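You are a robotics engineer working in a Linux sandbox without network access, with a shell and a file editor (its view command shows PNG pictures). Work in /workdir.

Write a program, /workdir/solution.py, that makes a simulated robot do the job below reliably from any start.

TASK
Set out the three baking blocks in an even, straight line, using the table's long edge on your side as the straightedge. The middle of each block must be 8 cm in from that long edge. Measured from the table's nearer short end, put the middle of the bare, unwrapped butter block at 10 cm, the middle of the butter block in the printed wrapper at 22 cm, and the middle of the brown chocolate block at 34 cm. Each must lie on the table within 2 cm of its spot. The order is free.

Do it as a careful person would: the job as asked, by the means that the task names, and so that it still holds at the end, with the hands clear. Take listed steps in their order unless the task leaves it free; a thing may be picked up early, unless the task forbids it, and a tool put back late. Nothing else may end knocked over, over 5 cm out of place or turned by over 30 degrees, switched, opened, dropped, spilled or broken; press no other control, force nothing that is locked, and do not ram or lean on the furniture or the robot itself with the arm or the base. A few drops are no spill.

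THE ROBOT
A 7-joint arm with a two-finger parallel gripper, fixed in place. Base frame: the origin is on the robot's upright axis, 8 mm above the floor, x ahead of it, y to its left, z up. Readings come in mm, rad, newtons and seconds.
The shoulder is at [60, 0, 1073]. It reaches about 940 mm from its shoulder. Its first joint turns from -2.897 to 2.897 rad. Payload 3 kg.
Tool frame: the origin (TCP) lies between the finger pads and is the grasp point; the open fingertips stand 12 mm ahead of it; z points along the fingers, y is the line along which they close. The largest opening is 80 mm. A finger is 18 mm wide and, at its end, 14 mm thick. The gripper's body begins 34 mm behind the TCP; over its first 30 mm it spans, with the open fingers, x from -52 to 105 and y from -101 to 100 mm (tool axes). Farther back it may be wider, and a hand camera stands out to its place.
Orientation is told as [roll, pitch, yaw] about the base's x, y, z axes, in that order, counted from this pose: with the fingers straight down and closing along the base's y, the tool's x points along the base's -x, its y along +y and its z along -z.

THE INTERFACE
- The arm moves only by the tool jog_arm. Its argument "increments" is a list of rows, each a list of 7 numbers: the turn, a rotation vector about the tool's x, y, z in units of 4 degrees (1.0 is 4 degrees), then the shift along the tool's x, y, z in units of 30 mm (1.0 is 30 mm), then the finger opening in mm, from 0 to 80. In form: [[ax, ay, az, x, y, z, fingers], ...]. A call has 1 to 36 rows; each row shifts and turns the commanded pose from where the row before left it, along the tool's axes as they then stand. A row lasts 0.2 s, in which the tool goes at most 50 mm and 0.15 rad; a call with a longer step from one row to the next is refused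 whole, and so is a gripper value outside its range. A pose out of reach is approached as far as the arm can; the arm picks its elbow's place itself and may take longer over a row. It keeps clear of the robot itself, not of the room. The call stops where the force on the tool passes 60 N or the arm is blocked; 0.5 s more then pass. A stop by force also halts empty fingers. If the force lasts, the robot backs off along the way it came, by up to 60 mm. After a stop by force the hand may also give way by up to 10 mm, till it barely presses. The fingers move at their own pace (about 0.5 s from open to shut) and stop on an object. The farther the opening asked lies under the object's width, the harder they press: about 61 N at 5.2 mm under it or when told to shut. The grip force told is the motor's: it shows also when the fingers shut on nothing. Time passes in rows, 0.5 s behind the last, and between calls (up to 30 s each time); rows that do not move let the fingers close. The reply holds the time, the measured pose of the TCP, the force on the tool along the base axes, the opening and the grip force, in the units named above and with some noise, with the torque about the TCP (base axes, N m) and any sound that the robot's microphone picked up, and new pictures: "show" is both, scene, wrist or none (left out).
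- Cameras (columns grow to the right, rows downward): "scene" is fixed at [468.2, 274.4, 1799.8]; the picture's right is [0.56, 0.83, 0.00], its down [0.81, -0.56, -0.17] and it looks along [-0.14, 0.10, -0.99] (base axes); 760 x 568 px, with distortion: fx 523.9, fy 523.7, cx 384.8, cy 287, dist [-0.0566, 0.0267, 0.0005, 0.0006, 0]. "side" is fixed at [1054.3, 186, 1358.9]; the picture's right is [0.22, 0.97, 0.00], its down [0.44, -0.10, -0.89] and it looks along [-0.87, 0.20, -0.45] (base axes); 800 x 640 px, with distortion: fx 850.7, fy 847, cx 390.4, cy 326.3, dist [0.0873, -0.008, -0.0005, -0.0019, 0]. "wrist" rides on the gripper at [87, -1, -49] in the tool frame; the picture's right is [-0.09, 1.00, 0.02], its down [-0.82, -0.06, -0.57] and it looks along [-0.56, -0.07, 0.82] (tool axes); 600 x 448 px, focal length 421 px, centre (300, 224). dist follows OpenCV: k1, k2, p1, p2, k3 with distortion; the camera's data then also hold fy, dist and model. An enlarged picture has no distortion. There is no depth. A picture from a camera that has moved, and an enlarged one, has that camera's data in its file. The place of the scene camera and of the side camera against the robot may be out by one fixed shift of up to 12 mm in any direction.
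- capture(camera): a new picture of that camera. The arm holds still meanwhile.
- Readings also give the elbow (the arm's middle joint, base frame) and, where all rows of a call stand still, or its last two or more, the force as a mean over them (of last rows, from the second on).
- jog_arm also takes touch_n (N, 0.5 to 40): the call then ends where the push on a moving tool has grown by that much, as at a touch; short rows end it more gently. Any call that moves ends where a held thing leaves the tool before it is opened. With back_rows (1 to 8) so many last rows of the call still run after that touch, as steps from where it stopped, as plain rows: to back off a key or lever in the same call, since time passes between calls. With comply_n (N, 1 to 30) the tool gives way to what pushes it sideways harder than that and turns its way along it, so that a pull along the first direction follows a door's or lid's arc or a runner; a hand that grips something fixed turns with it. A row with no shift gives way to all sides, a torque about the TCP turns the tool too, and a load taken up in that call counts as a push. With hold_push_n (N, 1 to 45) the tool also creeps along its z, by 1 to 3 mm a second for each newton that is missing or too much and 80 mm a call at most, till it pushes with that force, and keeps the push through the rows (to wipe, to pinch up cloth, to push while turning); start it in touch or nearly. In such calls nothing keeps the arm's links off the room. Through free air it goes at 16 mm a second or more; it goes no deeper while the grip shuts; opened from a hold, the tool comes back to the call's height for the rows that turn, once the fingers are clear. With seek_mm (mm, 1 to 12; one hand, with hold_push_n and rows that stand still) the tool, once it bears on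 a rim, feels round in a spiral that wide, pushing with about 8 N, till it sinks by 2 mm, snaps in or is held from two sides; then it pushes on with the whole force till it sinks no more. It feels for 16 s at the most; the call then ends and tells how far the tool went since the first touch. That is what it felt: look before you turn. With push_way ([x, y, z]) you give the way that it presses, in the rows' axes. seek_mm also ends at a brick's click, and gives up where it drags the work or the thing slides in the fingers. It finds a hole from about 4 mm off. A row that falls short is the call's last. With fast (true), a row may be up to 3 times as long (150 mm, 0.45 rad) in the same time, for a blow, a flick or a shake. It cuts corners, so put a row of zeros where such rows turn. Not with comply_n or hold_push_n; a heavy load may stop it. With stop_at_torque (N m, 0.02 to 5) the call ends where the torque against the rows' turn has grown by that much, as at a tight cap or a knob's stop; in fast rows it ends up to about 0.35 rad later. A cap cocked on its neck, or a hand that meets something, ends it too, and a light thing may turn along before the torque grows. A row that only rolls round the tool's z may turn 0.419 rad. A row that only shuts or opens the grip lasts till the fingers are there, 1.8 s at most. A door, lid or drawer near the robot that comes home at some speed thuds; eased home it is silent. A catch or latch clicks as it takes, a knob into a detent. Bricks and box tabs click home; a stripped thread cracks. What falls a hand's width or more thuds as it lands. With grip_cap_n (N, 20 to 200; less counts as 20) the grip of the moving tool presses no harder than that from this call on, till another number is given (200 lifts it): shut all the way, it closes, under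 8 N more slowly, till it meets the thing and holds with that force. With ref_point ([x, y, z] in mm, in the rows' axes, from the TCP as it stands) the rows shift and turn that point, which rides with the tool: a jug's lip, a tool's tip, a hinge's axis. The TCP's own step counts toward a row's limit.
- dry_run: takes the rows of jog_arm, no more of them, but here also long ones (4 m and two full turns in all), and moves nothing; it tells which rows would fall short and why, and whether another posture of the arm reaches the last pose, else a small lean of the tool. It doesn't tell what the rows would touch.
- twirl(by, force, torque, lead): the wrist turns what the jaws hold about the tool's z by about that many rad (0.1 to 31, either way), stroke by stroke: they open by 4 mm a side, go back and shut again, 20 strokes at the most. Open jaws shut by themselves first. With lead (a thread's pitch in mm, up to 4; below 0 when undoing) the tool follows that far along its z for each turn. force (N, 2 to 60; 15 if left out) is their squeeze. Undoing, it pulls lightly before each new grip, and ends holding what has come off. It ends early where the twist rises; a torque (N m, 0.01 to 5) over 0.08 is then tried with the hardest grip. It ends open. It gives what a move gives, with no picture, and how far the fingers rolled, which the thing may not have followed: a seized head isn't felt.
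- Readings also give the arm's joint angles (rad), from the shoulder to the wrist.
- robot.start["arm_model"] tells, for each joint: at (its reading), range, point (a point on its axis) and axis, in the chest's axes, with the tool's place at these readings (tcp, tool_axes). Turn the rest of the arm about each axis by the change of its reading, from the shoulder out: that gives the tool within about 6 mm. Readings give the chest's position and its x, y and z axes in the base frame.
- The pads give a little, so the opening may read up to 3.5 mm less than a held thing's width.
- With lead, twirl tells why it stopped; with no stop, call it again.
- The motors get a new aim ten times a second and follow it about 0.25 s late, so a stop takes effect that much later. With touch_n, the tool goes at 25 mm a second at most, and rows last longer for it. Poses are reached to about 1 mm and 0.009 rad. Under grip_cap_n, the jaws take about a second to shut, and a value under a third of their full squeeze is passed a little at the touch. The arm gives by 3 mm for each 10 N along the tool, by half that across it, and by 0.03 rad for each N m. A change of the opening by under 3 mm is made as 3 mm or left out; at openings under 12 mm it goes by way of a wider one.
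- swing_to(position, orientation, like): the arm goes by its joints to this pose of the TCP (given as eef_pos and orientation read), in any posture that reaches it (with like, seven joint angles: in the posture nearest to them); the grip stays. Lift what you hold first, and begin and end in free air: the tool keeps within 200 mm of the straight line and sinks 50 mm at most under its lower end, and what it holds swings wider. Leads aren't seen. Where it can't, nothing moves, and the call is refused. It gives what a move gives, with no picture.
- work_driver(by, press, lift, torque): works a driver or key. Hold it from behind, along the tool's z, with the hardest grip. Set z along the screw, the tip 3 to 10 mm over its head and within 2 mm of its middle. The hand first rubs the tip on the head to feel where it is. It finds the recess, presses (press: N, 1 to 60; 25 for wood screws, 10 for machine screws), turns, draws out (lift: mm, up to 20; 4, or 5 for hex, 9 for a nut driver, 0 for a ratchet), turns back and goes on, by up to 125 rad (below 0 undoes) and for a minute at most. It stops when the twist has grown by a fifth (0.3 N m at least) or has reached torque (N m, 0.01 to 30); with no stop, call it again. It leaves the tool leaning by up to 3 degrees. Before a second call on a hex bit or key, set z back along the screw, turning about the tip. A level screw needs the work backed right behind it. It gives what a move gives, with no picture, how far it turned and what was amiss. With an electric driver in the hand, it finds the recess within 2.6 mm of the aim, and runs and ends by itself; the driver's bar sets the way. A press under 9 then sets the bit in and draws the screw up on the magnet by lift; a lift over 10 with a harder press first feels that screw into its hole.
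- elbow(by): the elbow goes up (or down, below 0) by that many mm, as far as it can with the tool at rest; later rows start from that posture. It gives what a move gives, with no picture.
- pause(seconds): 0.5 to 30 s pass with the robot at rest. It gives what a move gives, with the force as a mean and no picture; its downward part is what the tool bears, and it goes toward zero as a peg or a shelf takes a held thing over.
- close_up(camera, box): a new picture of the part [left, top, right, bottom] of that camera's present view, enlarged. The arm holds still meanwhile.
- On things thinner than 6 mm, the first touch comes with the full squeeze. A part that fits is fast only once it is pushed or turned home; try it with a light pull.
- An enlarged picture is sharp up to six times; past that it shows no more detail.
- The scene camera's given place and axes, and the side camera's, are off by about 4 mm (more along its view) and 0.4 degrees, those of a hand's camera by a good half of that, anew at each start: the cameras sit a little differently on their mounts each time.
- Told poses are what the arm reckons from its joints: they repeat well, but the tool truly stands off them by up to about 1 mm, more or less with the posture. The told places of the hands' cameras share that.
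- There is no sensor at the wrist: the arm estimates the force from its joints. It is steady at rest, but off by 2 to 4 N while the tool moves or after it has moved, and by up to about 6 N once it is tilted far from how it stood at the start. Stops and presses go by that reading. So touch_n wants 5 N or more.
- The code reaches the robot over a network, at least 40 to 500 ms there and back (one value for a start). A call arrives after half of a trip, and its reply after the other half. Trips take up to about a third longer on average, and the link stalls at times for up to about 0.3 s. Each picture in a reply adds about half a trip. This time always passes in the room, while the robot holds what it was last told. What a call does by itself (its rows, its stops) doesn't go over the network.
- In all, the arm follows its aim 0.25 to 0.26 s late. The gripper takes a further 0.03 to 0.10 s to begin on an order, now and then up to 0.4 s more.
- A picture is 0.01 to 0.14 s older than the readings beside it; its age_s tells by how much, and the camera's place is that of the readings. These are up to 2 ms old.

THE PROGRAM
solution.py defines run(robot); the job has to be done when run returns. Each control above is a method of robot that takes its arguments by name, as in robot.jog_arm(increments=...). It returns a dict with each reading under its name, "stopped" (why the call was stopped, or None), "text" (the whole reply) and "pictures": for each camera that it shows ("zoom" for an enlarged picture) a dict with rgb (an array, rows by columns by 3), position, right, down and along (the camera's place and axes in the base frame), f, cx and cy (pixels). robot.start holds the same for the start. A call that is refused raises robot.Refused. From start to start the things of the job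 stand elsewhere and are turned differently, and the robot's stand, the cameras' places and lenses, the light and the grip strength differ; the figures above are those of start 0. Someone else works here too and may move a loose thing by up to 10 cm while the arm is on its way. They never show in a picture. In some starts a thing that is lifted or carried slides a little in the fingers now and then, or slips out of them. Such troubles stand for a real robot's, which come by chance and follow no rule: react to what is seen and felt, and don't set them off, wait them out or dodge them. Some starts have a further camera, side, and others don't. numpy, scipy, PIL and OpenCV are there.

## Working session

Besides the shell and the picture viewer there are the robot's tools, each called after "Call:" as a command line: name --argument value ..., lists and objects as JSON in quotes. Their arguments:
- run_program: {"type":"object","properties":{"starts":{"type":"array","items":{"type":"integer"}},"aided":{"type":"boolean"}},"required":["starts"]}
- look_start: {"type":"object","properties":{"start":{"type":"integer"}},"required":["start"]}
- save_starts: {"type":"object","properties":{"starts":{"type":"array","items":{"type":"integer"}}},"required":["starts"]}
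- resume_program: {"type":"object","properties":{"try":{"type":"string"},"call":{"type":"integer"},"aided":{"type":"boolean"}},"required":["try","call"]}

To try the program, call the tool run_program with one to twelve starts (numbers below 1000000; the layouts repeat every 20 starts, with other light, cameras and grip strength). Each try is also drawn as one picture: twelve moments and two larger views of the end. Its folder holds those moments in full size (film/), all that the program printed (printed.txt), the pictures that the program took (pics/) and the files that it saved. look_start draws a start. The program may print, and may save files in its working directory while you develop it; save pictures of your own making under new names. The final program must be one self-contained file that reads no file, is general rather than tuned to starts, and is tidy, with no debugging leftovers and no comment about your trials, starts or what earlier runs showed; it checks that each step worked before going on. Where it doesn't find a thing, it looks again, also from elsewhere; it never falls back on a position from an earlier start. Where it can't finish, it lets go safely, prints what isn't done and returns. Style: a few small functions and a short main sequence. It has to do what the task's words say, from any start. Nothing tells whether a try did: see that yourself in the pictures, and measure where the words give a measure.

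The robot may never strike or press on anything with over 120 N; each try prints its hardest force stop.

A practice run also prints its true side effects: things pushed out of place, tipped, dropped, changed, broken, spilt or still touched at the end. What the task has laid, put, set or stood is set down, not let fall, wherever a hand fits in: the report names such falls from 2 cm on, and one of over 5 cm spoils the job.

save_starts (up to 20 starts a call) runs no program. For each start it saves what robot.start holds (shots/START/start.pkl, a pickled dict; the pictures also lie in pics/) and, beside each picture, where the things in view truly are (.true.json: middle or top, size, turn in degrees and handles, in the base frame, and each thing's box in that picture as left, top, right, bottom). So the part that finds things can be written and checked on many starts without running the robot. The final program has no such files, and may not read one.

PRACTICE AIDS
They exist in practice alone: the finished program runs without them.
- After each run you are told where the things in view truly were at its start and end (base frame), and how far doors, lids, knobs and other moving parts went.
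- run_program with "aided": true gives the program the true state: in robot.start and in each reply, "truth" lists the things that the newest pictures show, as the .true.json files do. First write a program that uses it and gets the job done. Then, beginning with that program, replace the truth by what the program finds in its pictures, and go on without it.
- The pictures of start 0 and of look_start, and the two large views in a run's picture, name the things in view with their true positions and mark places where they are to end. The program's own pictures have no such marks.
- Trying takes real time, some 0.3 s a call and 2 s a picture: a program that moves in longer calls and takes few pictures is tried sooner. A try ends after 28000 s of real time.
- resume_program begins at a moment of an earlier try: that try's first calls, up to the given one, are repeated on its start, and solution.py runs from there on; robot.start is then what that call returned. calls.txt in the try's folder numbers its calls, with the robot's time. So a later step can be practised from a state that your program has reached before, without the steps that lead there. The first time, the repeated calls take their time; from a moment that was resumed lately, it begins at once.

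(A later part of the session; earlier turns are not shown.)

View /workdir/dev/a.png

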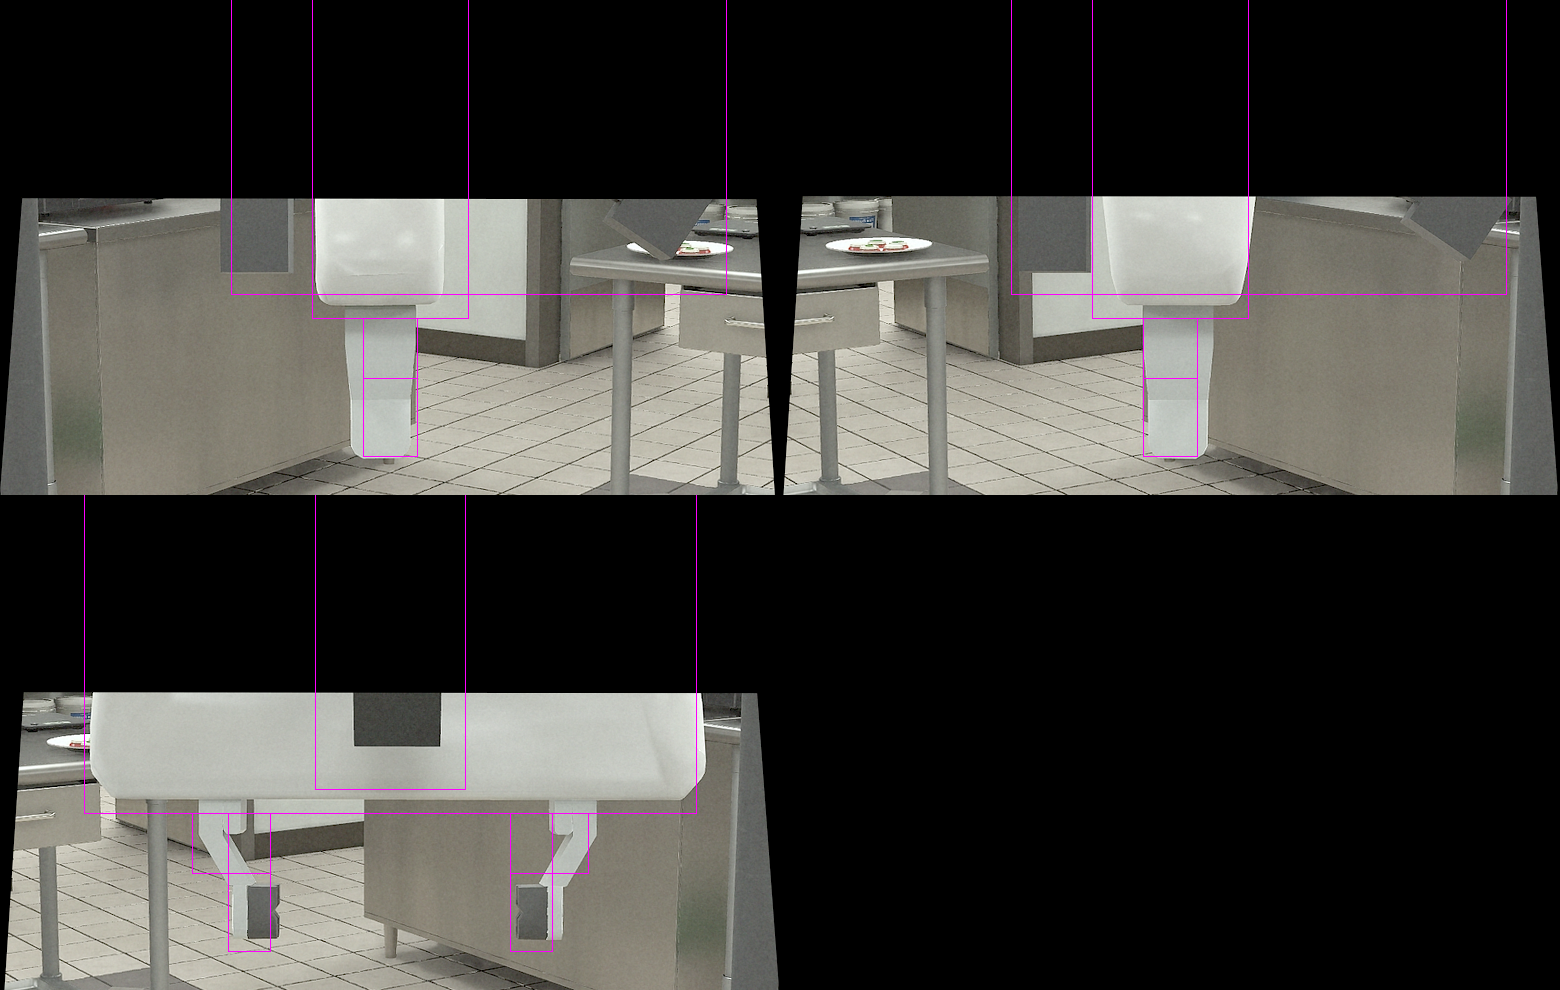

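```bash
cd /workdir; ls; ls dev; cat dev/main.py
```

```text
debug.txt
dev
pics
runs
shots
solution.py
start0
a.png
b.png
collect.py
common.py
corner.py
debug_tail.py
ed.py
exp_grip.py
exp_grip2.py
exp_hand.py
exp_push.py
exp_slide.py
m_scene_0.png
m_scene_12.png
m_scene_16.png
m_scene_4.png
m_scene_8.png
m_side_0.png
m_side_12.png
m_side_16.png
m_side_4.png
m_side_8.png
m_wrist_0.png
m_wrist_12.png
m_wrist_16.png
m_wrist_4.png
m_wrist_8.png
main.py
main_v1.py
main_v2.py
main_v3.py
ov.py
scenes.pkl
show.py
sim.py
sim0.png
sim2.py
t1.py
t10.py
t11.py
t12.py
t13.py
t14.py
t15.py
t16.py
t17.py
t18.py
t1b.py
t2.py
t3.py
t4.py
t5.py
t6.py
t7.py
t8.py
t9.py
vis.py
"""Sets two butter blocks and a chocolate block out in a line along the table's long edge.

The hand camera measures the table's corner, then surveys the top. The blocks are soft and would
dent in the grip, so they are slid with the fingers. The top is surveyed anew after each push,
until all blocks are seen on their spots.
Lengths are in mm, angles in rad.
"""
from dataclasses import dataclass, replace
from functools import cache
from heapq import heappop, heappush
from itertools import count, product

import cv2
import numpy as np
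from scipy import ndimage as ndi
from scipy.integrate import cumulative_trapezoid
from scipy.interpolate import CubicHermiteSpline
from scipy.optimize import least_squares
from scipy.spatial import KDTree
from scipy.spatial.transform import Rotation

WRAPPED, BARE, CHOCOLATE = "wrapped butter", "bare butter", "chocolate"
SIZES = {WRAPPED: (118, 62, 62), BARE: (80, 62, 58), CHOCOLATE: (70, 50, 20)}  # nominal
FROM_END = {BARE: 100, WRAPPED: 220, CHOCOLATE: 340}
FROM_EDGE = 80
ON_SPOT = 8  # a block seen farther than this from its spot is moved again
SQUARE = np.radians(12)  # and so is one that lies more askew than this
MAX_ROUNDS = 30

WORKTOP = 900.0  # usual height of a worktop; it only aims the looks that measure this one
SHOULDER = np.array([60.0, 0.0, 1073.0])
MAX_STRETCH = 710  # shoulder to wrist, a little short of a straight elbow
WRIST_MIDDLE, WRIST_SWING = np.radians([50, 145])  # the hand's yaw, counted from the arm's bearing
BODY_BOXES = np.array([[(-26, 26), (-102, 102), (-200, -34)],  # the gripper and its camera bracket,
                       [(-53, 112), (-25, 25), (-200, -42)]])  # as ranges in the tool frame
OPEN = 80
FINGERTIP = 12
FINGER_SIDE = 10.3  # from the TCP to where the fingers' sides push
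RUN_UP = 8  # the fingers come down this far behind a block that they push
TOUCH_N, BUMP_N = 6, 12


class Failed(Exception):
    """A step did not work."""


# ---------------------------------------------------------------- geometry

@dataclass
class Frame:
    """A level frame. A block's frame lies in the middle of its top, x along its length."""
    origin: np.ndarray
    yaw: float
    size: tuple = (0, 0, 0)
    way: int = 1  # -1 mirrors x

    def axes(self):
        cos, sin = np.cos(self.yaw), np.sin(self.yaw)
        return np.array([[self.way * cos, -sin, 0], [self.way * sin, cos, 0], [0, 0, 1]])

    def at(self, x, y, z=0.0):
        return self.origin + np.stack(np.broadcast_arrays(x, y, z), -1) @ self.axes().T

    def grid(self, xs, ys, z=0.0):
        return self.at(*np.meshgrid(xs, ys), z)

    def local(self, points):
        return (points - self.origin) @ self.axes()

    def turned(self, quarters):
        """The same block, counted from another of its sides."""
        return Frame(self.origin, self.yaw + quarters * np.pi / 2, (*np.roll(self.size[:2], quarters), self.size[2]))

    def outside(self, points):
        """How far the points lie outside the footprint."""
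        return (np.abs(self.local(points)) - np.divide(self.size, 2))[..., :2].max(-1)

    def top_points(self):
        return self.grid(*(np.linspace(-side / 2, side / 2, int(side / 7)) for side in self.size[:2])).reshape(-1, 3)

    def solid(self, margin):
        x, y = np.divide(self.size[:2], 2) + margin
        return self.at(*corners([(-x, x), (-y, y), (-self.size[2], 0)]).T)


def corners(box):
    return np.array(list(product(*box)))


def heading(yaw):
    return np.stack([np.cos(yaw), np.sin(yaw), 0 * yaw], -1)


def signed(angle, period=2 * np.pi):
    return np.add(angle, period / 2) % period - period / 2


def tool_axes(angles):
    return Rotation.from_euler("xyz", angles).as_matrix() * [-1, 1, -1]


def bearing(point):
    return np.arctan2(point[..., 1] - SHOULDER[1], point[..., 0] - SHOULDER[0])


def wrist_turn(tcp, yaw):
    """How far the wrist stands from the middle of its range."""
    return signed(yaw - bearing(tcp) - WRIST_MIDDLE)


def reachable(tcps, angles):
    """Whether the arm can pass through these poses in one go."""
    down = tool_axes(angles)[..., 2]
    flange = tcps - 207 * down - SHOULDER
    stretch = np.hypot((flange * down).sum(1), np.linalg.norm(np.cross(flange, down), axis=1) - 88)
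    return stretch.max() < MAX_STRETCH and np.abs(np.unwrap(wrist_turn(tcps, angles[:, 2]))).max() < WRIST_SWING


def finger_boxes(opening):
    """The fingers' ends and knuckles as [x, y, z] ranges in the tool frame."""
    return np.array([[(-9, 9), sorted((side * opening / 2, side * (opening / 2 + thick))), (-34, end)]
                     for thick, end in ((14, FINGERTIP), (26, -14)) for side in (1, -1)])


# ---------------------------------------------------------------- pictures

def camera_axes(pic):
    return np.array([pic["right"], pic["down"], pic["along"]])


def project(pic, points):
    ray = (points - pic["position"]) @ camera_axes(pic).T
    flat = ray[..., :2] / np.maximum(ray[..., 2:], 1.0)
    k1, k2 = pic.get("dist", (0, 0))[:2]
    r2 = np.minimum((flat ** 2).sum(-1, keepdims=True), 1.5)
    return np.float32(pic["f"] * (1 + r2 * (k1 + r2 * k2)) * flat + [pic["cx"], pic["cy"]])


def unhidden(pic, solids):
    """A mask of the pixels that convex solids, given by their corners, leave free."""
    mask = np.ones(pic["rgb"].shape[:2], np.uint8)
    for solid in solids:
        cv2.fillConvexPoly(mask, cv2.convexHull(np.int32(project(pic, solid))), 0)
    return mask


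def prepared(pic, fingers=()):
    """Adds log colours (lightness, red over green, green over blue) and a mask of the clear view."""
    logs = np.log(cv2.GaussianBlur(np.float32(pic["rgb"]), (0, 0), 0.8) + 15)
    colour = logs @ np.float32([[1 / 3, 1, 0], [1 / 3, -1, 1], [1 / 3, 0, -1]])
    return dict(pic, colour=colour, clear=unhidden(pic, fingers))


def sample(pic, points):
    """The picture's colours at a grid of points, and whether it shows them."""
    pixels = project(pic, points)
    colour = cv2.remap(pic["colour"], pixels, None, cv2.INTER_LINEAR, borderMode=cv2.BORDER_REPLICATE)
    return colour, cv2.remap(pic["clear"], pixels, None, cv2.INTER_NEAREST) > 0


def sample_all(pics, points):
    return map(np.array, zip(*(sample(pic, points) for pic in pics)))


def contrast(colour, sigma, axes):
    return np.linalg.norm(ndi.gaussian_gradient_magnitude(colour * [1, 2, 2], sigma, axes=axes), axis=-1)


def on_level(eye, rays, z):
    """Where rays from the eye meet the height z."""
    return eye + rays * (z - eye[2]) / rays[..., 2:]


# ---------------------------------------------------------------- the arm

class Hand:
    """Moves the tool, checks that it arrived, and takes pictures with the hand camera."""

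    def __init__(self, robot):
        self.robot, self.state = robot, robot.start
        self.fingers = OPEN
        self.camera_error = np.zeros(3)  # of its told place, in its own axes
        camera = robot.start["pictures"]["wrist"]
        self.eye = (camera["position"] - self.tcp) @ self.axes
        self.gaze = camera["along"] @ self.axes

    @property
    def tcp(self):
        return np.array(self.state["eef_pos"])

    @property
    def axes(self):
        return tool_axes(self.state["orientation"])

    def check_at(self, tcp):
        if np.linalg.norm(self.tcp - tcp) > 5:
            raise Failed(f"the hand fell short of its aim ({self.state['stopped']})")

    def swing(self, tcp, angles):
        """Goes through free air to a pose, ending with the elbow up."""
        flange = tcp - 207 * tool_axes(angles)[:, 2]
        upright = np.array([bearing(flange), 0.2, 0, 1.7, 0, 1.1, -WRIST_MIDDLE - wrist_turn(flange, angles[2])])
        try:
            self.state = self.robot.swing_to(position=tcp.tolist(), orientation=signed(angles).tolist(),
                                             like=upright.tolist())
        except self.robot.Refused as refusal:
            raise Failed(f"a pose is out of reach ({refusal})") from None
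        self.check_at(tcp)

    def follow(self, tcps, all_axes, **options):
        """Goes through the poses, one a row, until something stops it."""
        rows, tcp, axes = [], self.tcp, self.axes
        for next_tcp, next_axes in zip(tcps, all_axes):
            turn = Rotation.from_matrix(axes.T @ next_axes).as_rotvec(degrees=True)
            rows.append(np.r_[turn / 4, (next_tcp - tcp) @ axes / 30, self.fingers].tolist())
            tcp, axes = next_tcp, next_axes
        self.state = self.robot.jog_arm(increments=rows[:36], **options)
        if rows[36:] and not self.state["stopped"]:
            self.follow(tcps[36:], all_axes[36:], **options)

    def jog(self, tcp, step=25.0, **options):
        """Goes straight toward a place, `step` a row at most."""
        tcps = np.linspace(self.tcp, tcp, int(np.linalg.norm(tcp - self.tcp) / step) + 2)[1:]
        self.follow(tcps, [self.axes] * len(tcps), **options)

    def move(self, tcp, step=25.0, **options):
        self.jog(tcp, step, **options)
        self.check_at(tcp)

    def touch_down(self, lowest):
        """Sinks until a second touch confirms a first, as the force is noisy: its height, or None at `lowest`."""
        height = np.inf
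        while True:
            self.jog(np.append(self.tcp[:2], lowest), step=2, touch_n=TOUCH_N)
            if not self.state["stopped"]:
                return None
            if self.tcp[2] > height - 2:
                return height
            height = self.tcp[2]

    def set_fingers(self, opening):
        self.fingers = float(opening)
        self.state = self.robot.jog_arm(increments=[[0] * 6 + [self.fingers]] * 3)

    def picture(self):
        pic = self.robot.capture(camera="wrist")["pictures"]["wrist"]
        pic = dict(pic, position=pic["position"] + self.camera_error @ camera_axes(pic))
        fingers = finger_boxes(self.state["opening"]) + [-5, 5]
        return prepared(pic, [self.tcp + corners(box) @ self.axes.T for box in fingers])

    def look(self, eye, target, turn=3.05):
        """A picture of the target from the eye, with the hand turned so far from the arm's bearing."""
        upright = Rotation.from_euler("z", bearing(eye) + turn)
        lean, _ = Rotation.align_vectors(target - eye, upright.apply(self.gaze * [-1, 1, -1]))
        angles = (lean * upright).as_euler("xyz")
        self.swing(eye - tool_axes(angles) @ self.eye, angles)
        return self.picture()


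# ---------------------------------------------------------------- the table

def rough_edge(pic):
    """The near edge of the widest dark, even surface in reach, as a frame with y pointing inward."""
    points = Frame(np.array([0, 0, WORKTOP]), 0).grid(*[np.arange(-1100, 1100, 3.0)] * 2)
    colour, seen = sample(pic, points)
    sharp = seen & (ndi.gaussian_gradient_magnitude(colour[..., 0], 0.8) > 0.035)
    even = ndi.binary_erosion(seen & ~sharp)
    wide = ndi.binary_erosion(even, iterations=14) & (np.abs(np.hypot(*points.T[:2]).T - 600) < 200)
    if not wide.any():
        raise Failed("no table is in view")
    patches = ndi.label(even)[0]
    top = patches == np.bincount(patches[wide], np.exp(-2 * colour[wide, 0])).argmax()
    inside, rim = points[top][::20], points[ndi.binary_dilation(top, iterations=2) & sharp]
    lines = []
    for yaw in np.radians(np.arange(0, 360, 0.5)):
        inward = np.array([-np.sin(yaw), np.cos(yaw), 0])
        offsets = np.percentile(inside @ inward, 6) - np.arange(0, 80, 2.0)
        votes = (np.abs(rim @ inward - offsets[:, None]) < 4).sum(1) * (offsets > 250)
        lines.append((votes.max(), Frame(offsets[votes.argmax()] * inward + [0, 0, WORKTOP], yaw)))
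    return max(lines, key=lambda line: line[0])[1]


def border_in_strip(pic, line, x, reach):
    """The y at which the tiled floor gives way to the even table, in a strip across the line."""
    ys = np.arange(-reach, reach, 1.0)
    colour, seen = sample(pic, line.grid(np.arange(x - 30.0, x + 30), ys))
    seen, grey = seen.all(1), colour[..., 0]
    pattern = np.abs(ndi.gaussian_filter(grey, 1.2, order=(0, 1))).max(1)
    tiled = np.cumsum(np.log2(np.clip(pattern / 0.045, 0.5, 2)) * seen)
    if tiled.max() < 15 or tiled.max() - tiled[-1] < 10:
        return np.nan
    step = np.gradient(ndi.median_filter(grey.mean(1), 7)) * (np.abs(ys - ys[tiled.argmax()]) <= 5)
    return np.average(ys, weights=step ** 4 + 1e-20)


def find_border(pic, line, xs, reach):
    """Two points on the straight border that most strips across the line agree on."""
    ys = np.array([border_in_strip(pic, line, x, reach) for x in xs])
    level = ys - np.linspace(-0.08, 0.08, 17)[:, None] * xs
    agreeing = (np.abs(level[:, None] - level[..., None]) < 2).reshape(-1, len(xs))
    good = agreeing[agreeing.sum(1).argmax()]
    if good.sum() < 5:
        raise Failed("the table's edge is not in view")
    ends = xs[good][[0, -1]]
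    return line.at(ends, np.polyval(np.polyfit(xs[good], ys[good], 1), ends))


def find_borders(pic, table, reach):
    """Points on the long edge and on the short end, near where `table` has them."""
    end = Frame(table.origin, table.yaw - table.way * np.pi / 2, way=-table.way)
    return (find_border(pic, table, np.arange(40.0, 380, 10), 70),
            find_border(pic, end, np.arange(55.0, 260, 10), reach))


def fit_table(sightings, guess):
    """The table's corner and the hand camera's mounting error that best explain the sightings."""
    def table_of(p):
        return replace(guess, origin=guess.at(*p[:2]), yaw=guess.yaw + p[2])

    def misfit(p):
        return np.concatenate([table_of(p).local(points + p[3:] @ camera_axes(pic))[:, axis]
                               for pic, borders in sightings for points, axis in zip(borders, (1, 0))] + [p[3:] / 6])

    fit = least_squares(misfit, np.zeros(6), x_scale="jac", loss="soft_l1")
    if np.median(np.abs(fit.fun)) > 2:
        raise Failed("the views of the table's corner disagree")
    return table_of(fit.x), fit.x[3:]


def measure_corner(hand, guess):
    """Finds the corner near the guess and measures it from straight above, with the camera turned several ways."""
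    pic = hand.look(guess.at(0, 0, 400), guess.origin)
    table, _ = fit_table([(pic, find_borders(pic, guess, 250))], guess)
    sightings = []
    for target, turn in (((0, 0), 3.05), ((110, 110), 3.05), ((90, 60), 1.9), ((0, 0), 0.6), ((30, 30), -1.1)):
        try:
< truncated lines 402-504 >
... > 8) & (behind[..., 1] > 30)
    grey, count = colours[..., 0], seen.sum(0)
    detail = (grey - ndi.uniform_filter(grey, (1, 5, 5))) * seen
    detail /= np.sqrt(ndi.uniform_filter(detail ** 2, (1, 5, 5)) + 0.035 ** 2)
    return (detail.sum(0) ** 2 - (detail ** 2).sum(0)) / np.maximum(count * (count - 1), 6)


def explained(pic, points, scores, blocks):
    """Whether a block or a likelier point lies on the same line of sight."""
    pixels = project(pic, points)
    rivals = np.array([scores[near].max() for near in KDTree(pixels).query_ball_point(pixels, 4)])
    on_blocks = pic["clear"] & ~unhidden(pic, [block.solid(margin=block.size[2] / 7) for block in blocks])
    _, (covered,) = sample(dict(pic, clear=on_blocks), points[None])
    return (scores < 0.8 * rivals) | (covered & (scores < 0.7))


def find_clutter(pics, table, xs, ys, blocks):
    """Points on the edges of whatever else stands on the table, at the heights where the views agree."""
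    heights = np.arange(-12, 94, 3.0)
    sweep = ndi.uniform_filter([edge_agreement(pics, table, table.grid(xs, ys, z)) for z in heights], (1, 5, 5))
    score, height = sweep.max(0), heights[sweep.argmax(0)]
    sharp = (score > 0.2) & (score > 0.8 * ndi.maximum_filter(score, 7)) & (height > -8)
    points = table.grid(xs, ys, height)[sharp]
    points = points[sum(explained(pic, points, score[sharp], blocks) for pic in pics) < 3]
    points = points[np.all([block.outside(points) > 9 for block in blocks], axis=0)]
    points = points[KDTree(points).query_ball_point(points, 20, return_length=True) >= 10]
    points[:, 2] = points[:, 2].clip(table.origin[2] + 14)  # an edge on the top is a low thing's foot
    return thinned(points)


def thinned(points):
    return points[np.unique(points // 4 @ [1, 1e3, 1e6], return_index=True)[1]]


@dataclass
class Scene:
    table: Frame
    steel: np.ndarray  # the table's colour
    blocks: dict
    clutter: np.ndarray

    def spot(self, name):
        return self.table.at(FROM_END[name], FROM_EDGE, SIZES[name][2])

    def distance(self, name):
        return np.linalg.norm(self.blocks[name].origin - self.spot(name))

    def skew(self, name):
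        return signed(self.blocks[name].yaw - self.table.yaw, np.pi / 2)

    def misplaced(self):
        return [name for name in self.blocks if self.distance(name) > ON_SPOT or abs(self.skew(name)) > SQUARE]

    def obstacles(self, name):
        return np.vstack([self.clutter] + [self.blocks[other].top_points() for other in self.blocks if other != name])


def read_scene(pics, table):
    xs, ys = np.arange(-40, 900, 2.0), np.arange(-60, 530, 2.0)
    colours, seen = sample_all(pics, table.grid(np.arange(20, 600, 10), np.arange(40, 240, 10)))
    steel = np.median(colours[seen], axis=0)
    orders = (WRAPPED, BARE, CHOCOLATE), (BARE, WRAPPED, CHOCOLATE)
    _, blocks = max((find_blocks(order, pics, steel, table, xs, ys) for order in orders), key=lambda found: found[0])
    if missing := SIZES.keys() - blocks.keys():
        raise Failed(f"no {' and no '.join(missing)} is seen")
    return Scene(table, steel, blocks, find_clutter(pics, table, xs, ys, blocks.values()))


def survey(hand, table, shift):
    """Looks over the table from many places, all shifted so far along and into it."""
    looks = [((70, 70), (170, 100)), ((20, 170), (100, 290)), ((130, 210), (230, 260)), ((230, 0), (250, 240)),
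             ((300, 140), (220, 110)), ((390, 240), (330, 240)), ((410, 110), (400, 50)), ((460, 30), (520, 200)),
             ((530, 180), (560, 180)), ((660, 90), (620, 150))]
    pics = []
    for eye, target in np.add(looks, shift):
        try:
            pics.append(hand.look(table.at(*eye, 490), table.at(*target)))
        except Failed as trouble:
            print(f"Leaving out one view of the table: {trouble}.")
    if len(pics) < 6:
        raise Failed("too few views show the table")
    return read_scene(pics, table)


# ---------------------------------------------------------------- planning

@dataclass
class Stance:
    """How the hand stands at a block that it pushes along the block's x."""
    yaw: float
    lean: float  # about the line along which the fingers close; it lengthens the reach
    tcp: tuple  # in the block's frame
    opening: float
    cost: float

    def poses(self, path):
        """The TCP's places and angles while the block follows the path."""
        return (path[:, :3] + Rotation.from_euler("z", path[:, 3:]).apply(self.tcp),
                np.stack(np.broadcast_arrays(0, self.lean, path[:, 3] + self.yaw), -1))


@dataclass
class Push:
    name: str
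    size: tuple  # of the block, with x the way that it is pushed
    path: np.ndarray  # rows of x, y, z and yaw of the block's frame
    stances: list

    def travelled(self):
        return np.r_[0, np.linalg.norm(np.diff(self.path[:, :2], axis=0), axis=1).cumsum()]

    def effort(self):
        return 100 + 0.1 * self.travelled()[-1] + 30 * np.ptp(self.path[:, 3])

    def outcome(self, scene):
        return replace(scene, blocks={**scene.blocks, self.name: Frame(self.path[-1, :3], self.path[-1, 3], self.size)})


def spread(size):
    """The opening with which both fingers bear on the block's rear face."""
    return min(size[1] - 36, 66)


@cache
def stances(size, pad_at=None):
    """Stances, the plainest first, that push with both fingers' sides, or with one pad so far off the middle."""
    found = []
    for way, lean, bite in product((1, -1), np.radians([0, 10, 20, 29, 37, 45]), (35, 25, 15, 9)):
        depth, cost = bite - FINGERTIP * np.cos(lean) - 9 * np.sin(lean), 40 * lean + min(size[2] - 5, 35) - bite
        behind = size[0] / 2 + FINGER_SIDE / np.cos(lean) + depth * np.tan(lean)
        if bite > size[2] - 5:
            continue
        if pad_at is None:
            found.append(Stance(np.arccos(way), way * lean, (-behind, 0, -depth), spread(size), cost))
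        else:
            found.append(Stance(np.arcsin(way), lean, ((OPEN - size[0]) / 2, pad_at, -depth), OPEN, cost + 30))
    return sorted(found, key=lambda stance: stance.cost)


def bend(block, turn, radius, length):
    """The path that turns along an arc and goes on straight."""
    steps = np.linspace(0, length, int(length / 5) + 2)
    yaws = block.yaw + np.clip(turn, -steps / radius, steps / radius)
    return np.c_[block.origin + cumulative_trapezoid(heading(yaws), steps, axis=0, initial=0), yaws]


def paths(block, turn, spot):
    """Paths with this turn: some way on, abreast of the spot, past it, and right onto it if the block can follow."""
    radius = 0.3 * (block.size[0] ** 2 + block.size[1] ** 2) / (spread(block.size) / 2 + 14)
    bent = bend(block, turn, radius, arc := abs(turn) * radius)[-1]
    abreast = arc + (spot - bent[:3]) @ heading(bent[3])
    yield from (bend(block, turn, radius, length) for length in (45, max(110, arc), abreast, abreast + 45) if length > 2)
    chord = np.linalg.norm(spot - block.origin)
    spline = CubicHermiteSpline([0, 1], [block.origin, spot], chord * heading(block.yaw + np.array([0, turn])))
    parts = np.linspace(0, 1, int(chord / 5) + 4)
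    yaws = np.unwrap(np.arctan2(*spline(parts, 1).T[1::-1]))
    if (radius * np.abs(np.diff(yaws)) < np.linalg.norm(np.diff(spline(parts), axis=0), axis=1)).all():
        yield np.c_[spline(parts), yaws]


def pushes(scene, name):
    """Pushes on each face that leave the block as it lies or square it; for a far one also nudges with one pad."""
    skew = scene.skew(name)
    turns = [-skew, np.copysign(np.pi / 2, skew) - skew, 0 if abs(skew) > 0.1 else -np.copysign(np.pi / 2, skew) - skew]
    for block in map(scene.blocks[name].turned, range(4)):
        for turn in turns:
            yield from (Push(name, block.size, path, stances(block.size)) for path in paths(block, turn, scene.spot(name)))
        if np.linalg.norm(block.origin - SHOULDER) > 780 and block.size[0] < OPEN - 2 * RUN_UP:
            for pad_at, length in product((-22, -12, 12, 22), (45, 90)):
                radius = (block.size[0] ** 2 + block.size[1] ** 2) / abs(4 * pad_at)
                path = bend(block, -np.copysign(np.pi, pad_at), radius, length)
                yield Push(name, block.size, path, stances(block.size, pad_at))


def block_crowding(scene, push, passing):
    """The cost of the block's passing near things; infinite if it may drift into them or to the table's edge."""
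    drift = 0.06 * push.travelled() - 2
    inside = scene.table.local(push.path[:, :3])[:, :2].min(1)
    room = Frame(np.zeros(3), 0, push.size).outside(passing).min(1, initial=np.inf) - drift.clip(max=10)
    if room.min() < 0 or (inside < (inside[0] + drift).clip(max=55)).any():
        return np.inf
    return 3 * max(12 - room.min(), 0)


def hand_crowding(stance, parts, points):
    """The cost of parts of the hand passing near points in the block's frame; infinite if they may meet."""
    points = (points - stance.tcp) @ tool_axes((0, stance.lean, stance.yaw))
    low, high = np.moveaxis(parts, -1, 0)[:, :, None]
    room = np.linalg.norm(np.maximum(low - points, points - high).clip(0), axis=-1).min(1, initial=np.inf)
    return np.inf if room.min() < 2 else (np.maximum(9 - room, 0) ** 2).sum()


def best_stance(scene, push, mishaps):
    """The stance that suits the push best, away from places where the hand failed before: (cost, stance)."""
    points = scene.obstacles(push.name)
    points = points[KDTree(push.path[:, :2]).query(points[:, :2])[0] < 190]
    passing = (points - push.path[:, None, :3]) @ Rotation.from_euler("z", push.path[:, 3:]).as_matrix()
    base, best = block_crowding(scene, push, passing), (np.inf, None)
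    if base == np.inf:
        return best
    points = np.vstack([*passing, passing[0] + [RUN_UP, 0, 0]])
    points = thinned(points[(points[:, 2] > -44) & (np.hypot(*points.T[:2]) < 190)])
    with_top = np.vstack([points, Frame(np.zeros(3), 0, push.size).top_points()])
    for stance in push.stances:
        if base + stance.cost >= best[0]:
            break
        tcps, angles = stance.poses(push.path)
        if reachable(tcps, angles):
            repeats = sum(np.linalg.norm(tcps[0] - place) < 10 for place in mishaps)
            crowding = (hand_crowding(stance, finger_boxes(stance.opening), points)
                        + hand_crowding(stance, BODY_BOXES, with_top))
            best = min(best, (base + stance.cost + crowding + 60 * repeats, stance), key=lambda option: option[0])
    return best


def work_left(scene):
    return 170 * len(scene.misplaced()) + sum(0.5 * scene.distance(name) + 100 * abs(scene.skew(name)) for name in SIZES)


def next_move(start, mishaps):
    """The first move of a cheap way to get all blocks onto their spots, by best-first search: (move, stance)."""
    queue, ticket, known = [(0, 0, 0, start, None, None)], count(1), set()
    for _ in range(6000):
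        if not queue:
            break
        estimate, _, cost, scene, unchecked, first = heappop(queue)
        after = unchecked.outcome(scene) if unchecked else scene
        layout = tuple(np.concatenate([block.solid(0).max(0) // 4 for block in after.blocks.values()]))
        if (layout, *after.misplaced()) in known or estimate == np.inf:
            continue
        if unchecked:
            extra, stance = best_stance(scene, unchecked, mishaps)
            heappush(queue, (estimate + extra, next(ticket), cost + extra, after, None, first or (unchecked, stance)))
            continue
        if not scene.misplaced():
            return first
        known.add((layout, *scene.misplaced()))
        for move in (push for name in SIZES for push in pushes(scene, name)):
            total = cost + move.effort()
            heappush(queue, (total + work_left(move.outcome(scene)), next(ticket), total, scene, move, first))
    raise Failed("the hand has no room to move the blocks")


# ---------------------------------------------------------------- moving a block

def check_unmoved(hand, scene, name):
    """Makes sure, from just above it, that the block still lies where it was seen."""
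    span = np.arange(-130, 131, 2.0)
    scores, = block_scores(name, [hand.picture()], scene.steel, scene.blocks[name].grid(span, span), [0])
    if scores[np.hypot(*np.meshgrid(span, span)) < 5].max() < max(0.2, 0.72 * scores.max()):
        raise Failed(f"the {name} is not where it was")


def come_down(hand, scene, push, stance):
    """Looks at the block from close by, then feels its way down to just short of where the push begins."""
    (tcp,), (angles,) = stance.poses(push.path[:1])
    top, down, around = push.path[0, :3], tool_axes(angles)[:, 2], scene.obstacles(push.name)
    start = tcp - RUN_UP * heading(push.path[0, 3])
    clear = around[np.linalg.norm(around - top, axis=1) < 150, 2].max(initial=top[2] + 15) + 25
    hand.swing(on_level(top, down, clear + 130) - 40 * heading(bearing(top)), angles)
    hand.move(on_level(top, down, clear + 50))
    hand.move(on_level(top, down, clear), touch_n=BUMP_N)
    check_unmoved(hand, scene, push.name)
    hand.set_fingers(stance.opening)
    hand.move(on_level(start, down, clear), touch_n=BUMP_N)
    hand.move(start, step=3, touch_n=TOUCH_N)


def draw_clear(hand):
    hand.jog(hand.tcp - 70 * hand.axes[:, 2], step=15)
    hand.jog(hand.tcp + [0, 0, 90] - 40 * heading(bearing(hand.tcp)))
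    hand.set_fingers(OPEN)


def slide(hand, scene, push, stance):
    """Pushes a block along its path; the hand ends clear whatever happens."""
    tcps, angles = stance.poses(push.path)
    try:
        come_down(hand, scene, push, stance)
        hand.follow(tcps, tool_axes(angles), touch_n=BUMP_N)
        stopped = hand.state["stopped"]
        hand.jog(hand.tcp - 5 * heading(hand.state["orientation"][2] - stance.yaw))
    finally:
        draw_clear(hand)
    if stopped:
        raise Failed(f"the push on the {push.name} met resistance")


def set_out(hand, table):
    """Surveys and moves by turns. Returns the blocks that were last seen off their spots."""
    left, mishaps, shifts = list(SIZES), [], [(0, 0), (40, -35), (-35, 10)]
    for rounds_left in reversed(range(MAX_ROUNDS)):
        move = None
        try:
            scene = survey(hand, table, shifts[0])
            if not (left := scene.misplaced()) or not rounds_left:
                break
            move, stance = next_move(scene, mishaps)
            slide(hand, scene, move, stance)
        except Failed as trouble:
            print(f"Looking again: {trouble}.")
            shifts.append(shifts.pop(0))
            if move:
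                mishaps.append(stance.poses(move.path)[0][0])
    return left


def run(robot):
    hand = Hand(robot)
    try:
        table = feel_top(hand, find_corner(hand))
        left = set_out(hand, table)
    except (Failed, robot.Refused) as trouble:
        print(f"The blocks are not set out: {trouble}.")
    else:
        print(f"Not seen square on its spot: {', '.join(left)}." if left else "All three blocks lie on their spots.")
```

```bash
cd /workdir; sed -n 325,470p dev/main.py
```

```text
    if np.median(np.abs(fit.fun)) > 2:
        raise Failed("the views of the table's corner disagree")
    return table_of(fit.x), fit.x[3:]


def measure_corner(hand, guess):
    """Finds the corner near the guess and measures it from straight above, with the camera turned several ways."""
    pic = hand.look(guess.at(0, 0, 400), guess.origin)
    table, _ = fit_table([(pic, find_borders(pic, guess, 250))], guess)
    sightings = []
    for target, turn in (((0, 0), 3.05), ((110, 110), 3.05), ((90, 60), 1.9), ((0, 0), 0.6), ((30, 30), -1.1)):
        try:
            pic = hand.look(table.at(12, 12, 290), table.at(*target), turn)
            sightings.append((pic, find_borders(pic, table, 60)))
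        except Failed as trouble:
            print(f"Leaving out one view of the corner: {trouble}.")
    if len(sightings) < 3:
        raise Failed("too few views show the table's corner")
    table, hand.camera_error = fit_table(sightings, table)
    return table


def find_corner(hand):
    """The frame in the table's nearer corner: x along the long edge, y inward."""
    for distance, way in product((250, 450, 100), (1, -1)):
        try:
            edge = rough_edge(prepared(hand.robot.capture(camera="scene")["pictures"]["scene"]))
            return measure_corner(hand, Frame(edge.at(-way * distance, 0), edge.yaw, way=way))
        except Failed as trouble:
            print(f"Looking elsewhere for the table's corner: {trouble}.")
    raise Failed("the table's corner was not found")


def feel_top(hand, table):
    """The table's frame at the height of its top, felt by a light touch where the top is barest."""
    points = table.grid(np.arange(0, 320, 2.0), np.arange(0, 260, 2.0))
    colour, seen = sample(hand.look(table.at(130, 40, 440), table.at(150, 130)), points)
    room = 2 * ndi.distance_transform_edt(np.pad(seen & (contrast(colour, 0.8, (0, 1)) < 0.07), 1))[1:-1, 1:-1]
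    if room.max() < 60:
        raise Failed("the table has no bare place to touch")
    place = points.reshape(-1, 3)[room.argmax()]
    hand.swing(place + [0, 0, 160], (0, 0, table.yaw + np.pi / 2))
    hand.move(place + [0, 0, 60])
    height = hand.touch_down(place[2] - 50)
    hand.move(place + [0, 0, 160])
    if height is None:
        raise Failed("the table's top was not felt")
    return replace(table, origin=np.append(table.origin[:2], height - FINGERTIP))


# ---------------------------------------------------------------- things on the table

def likeness(name, colour):
    """How well colours, taken against the table's, suit the block: 0 to 1. Glare bleaches them."""
    light, red, yellow = np.moveaxis(colour, -1, 0)
    if name == CHOCOLATE:
        return np.interp(red, (0.04, 0.16), (0, 1)) * (light < 0.4)
    return np.interp(np.maximum(yellow, yellow + red), (0.02, 0.1), (0.5, 1)) * np.interp(light, (0.15, 0.45), (0, 1))


def block_scores(name, pics, steel, points, turns, others=()):
    """How well the block's top fits by colour and outline, for each turn and each point of a 2 mm grid."""
    colours, seen = sample_all(pics, points)
    share = seen / np.maximum(seen.sum(0), 1)
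    tint = (share * likeness(name, colours - steel)).sum(0)
    edges = (share * np.minimum(contrast(colours, 0.8, (1, 2)) / 0.12, 1)).sum(0)
    for other in others:
        tint[other.outside(points) < 0] = -1
    scores, stencil = [], Frame(np.zeros(3), 0).grid(*[np.arange(-80, 81, 2)] * 2)
    for turn in turns:
        out = Frame(np.zeros(3), turn, SIZES[name]).outside(stencil)
        face, rim, around = (part / part.sum() for part in (out < -2, np.abs(out) < 1.9, np.abs(out - 6) < 3))
        scores.append(cv2.filter2D(tint, -1, face - around / 2).clip(0) * cv2.filter2D(edges, -1, rim))
    return np.array(scores)


def find_blocks(order, pics, steel, table, xs, ys):
    """Gives each block in turn its likeliest place on the table: (total score, blocks found)."""
    total, blocks, turns = 0, {}, np.radians(np.arange(-90, 90, 5))
    for name in order:
        points = table.grid(xs, ys, SIZES[name][2])
        scores = block_scores(name, pics, steel, points, turns, blocks.values()) * np.outer(ys > 8, xs > 8)
        turn, row, column = np.unravel_index(scores.argmax(), scores.shape)
        if scores.max() > (0.17 if name == CHOCOLATE else 0.28):
            blocks[name] = refine_block(pics, Frame(points[row, column], table.yaw + table.way * turns[turn], SIZES[name]))
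            total += scores.max()
    return total, blocks


def side_sharpness(pics, block, steps):
    """For each side of the block's top: how sharply the colour changes at these steps outward of it."""
    profiles = []
    for side in map(block.turned, range(4)):
        colours, seen = sample_all(pics, side.grid(side.size[0] / 2 + steps, side.size[1] * np.linspace(-0.42, 0.42, 40)))
        change = contrast(colours.mean(1), 1.5, (1,)) * seen.all((1, 2))[:, None]
        profiles.append(((change / (change.sum(1, keepdims=True) + 0.2)) ** 2).sum(0))
    return np.array(profiles)


def refine_block(pics, block):
    """Fits the block's outline to the edges in the pictures."""
    steps = np.arange(-8, 8.1, 0.5)
    block = max((replace(block, yaw=block.yaw + turn) for turn in np.radians(steps)),
                key=lambda turned: side_sharpness(pics, turned, steps).sum())
    likely = (side_sharpness(pics, block, steps) + 1e-5) * np.exp(-(steps / 6) ** 2)
    ahead, behind = steps[likely.argmax(1)].reshape(2, 2)
    return replace(block, origin=block.at(*(ahead - behind) / 2))


def edge_agreement(pics, table, points):
    """How well the views agree on an edge at each point, counting what they see against the table."""
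    colours, seen = sample_all(pics, points)
    for pic, shown in zip(pics, seen):
        behind = table.local(on_level(pic["position"], points - pic["position"], table.origin[2]))
        shown &= (behind[..., 0] > 8) & (behind[..., 1] > 30)
    grey, count = colours[..., 0], seen.sum(0)
    detail = (grey - ndi.uniform_filter(grey, (1, 5, 5))) * seen
    detail /= np.sqrt(ndi.uniform_filter(detail ** 2, (1, 5, 5)) + 0.035 ** 2)
    return (detail.sum(0) ** 2 - (detail ** 2).sum(0)) / np.maximum(count * (count - 1), 6)


def explained(pic, points, scores, blocks):
    """Whether a block or a likelier point lies on the same line of sight."""
    pixels = project(pic, points)
    rivals = np.array([scores[near].max() for near in KDTree(pixels).query_ball_point(pixels, 4)])
    on_blocks = pic["clear"] & ~unhidden(pic, [block.solid(margin=block.size[2] / 7) for block in blocks])
    _, (covered,) = sample(dict(pic, clear=on_blocks), points[None])
    return (scores < 0.8 * rivals) | (covered & (scores < 0.7))


def find_clutter(pics, table, xs, ys, blocks):
    """Points on the edges of whatever else stands on the table, at the heights where the views agree."""
    heights = np.arange(-12, 94, 3.0)
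    sweep = ndi.uniform_filter([edge_agreement(pics, table, table.grid(xs, ys, z)) for z in heights], (1, 5, 5))
    score, height = sweep.max(0), heights[sweep.argmax(0)]
    sharp = (score > 0.2) & (score > 0.8 * ndi.maximum_filter(score, 7)) & (height > -8)
    points = table.grid(xs, ys, height)[sharp]
    points = points[sum(explained(pic, points, score[sharp], blocks) for pic in pics) < 3]
    points = points[np.all([block.outside(points) > 9 for block in blocks], axis=0)]
    points = points[KDTree(points).query_ball_point(points, 20, return_length=True) >= 10]
    points[:, 2] = points[:, 2].clip(table.origin[2] + 14)  # an edge on the top is a low thing's foot
    return thinned(points)


def thinned(points):
    return points[np.unique(points // 4 @ [1, 1e3, 1e6], return_index=True)[1]]
```

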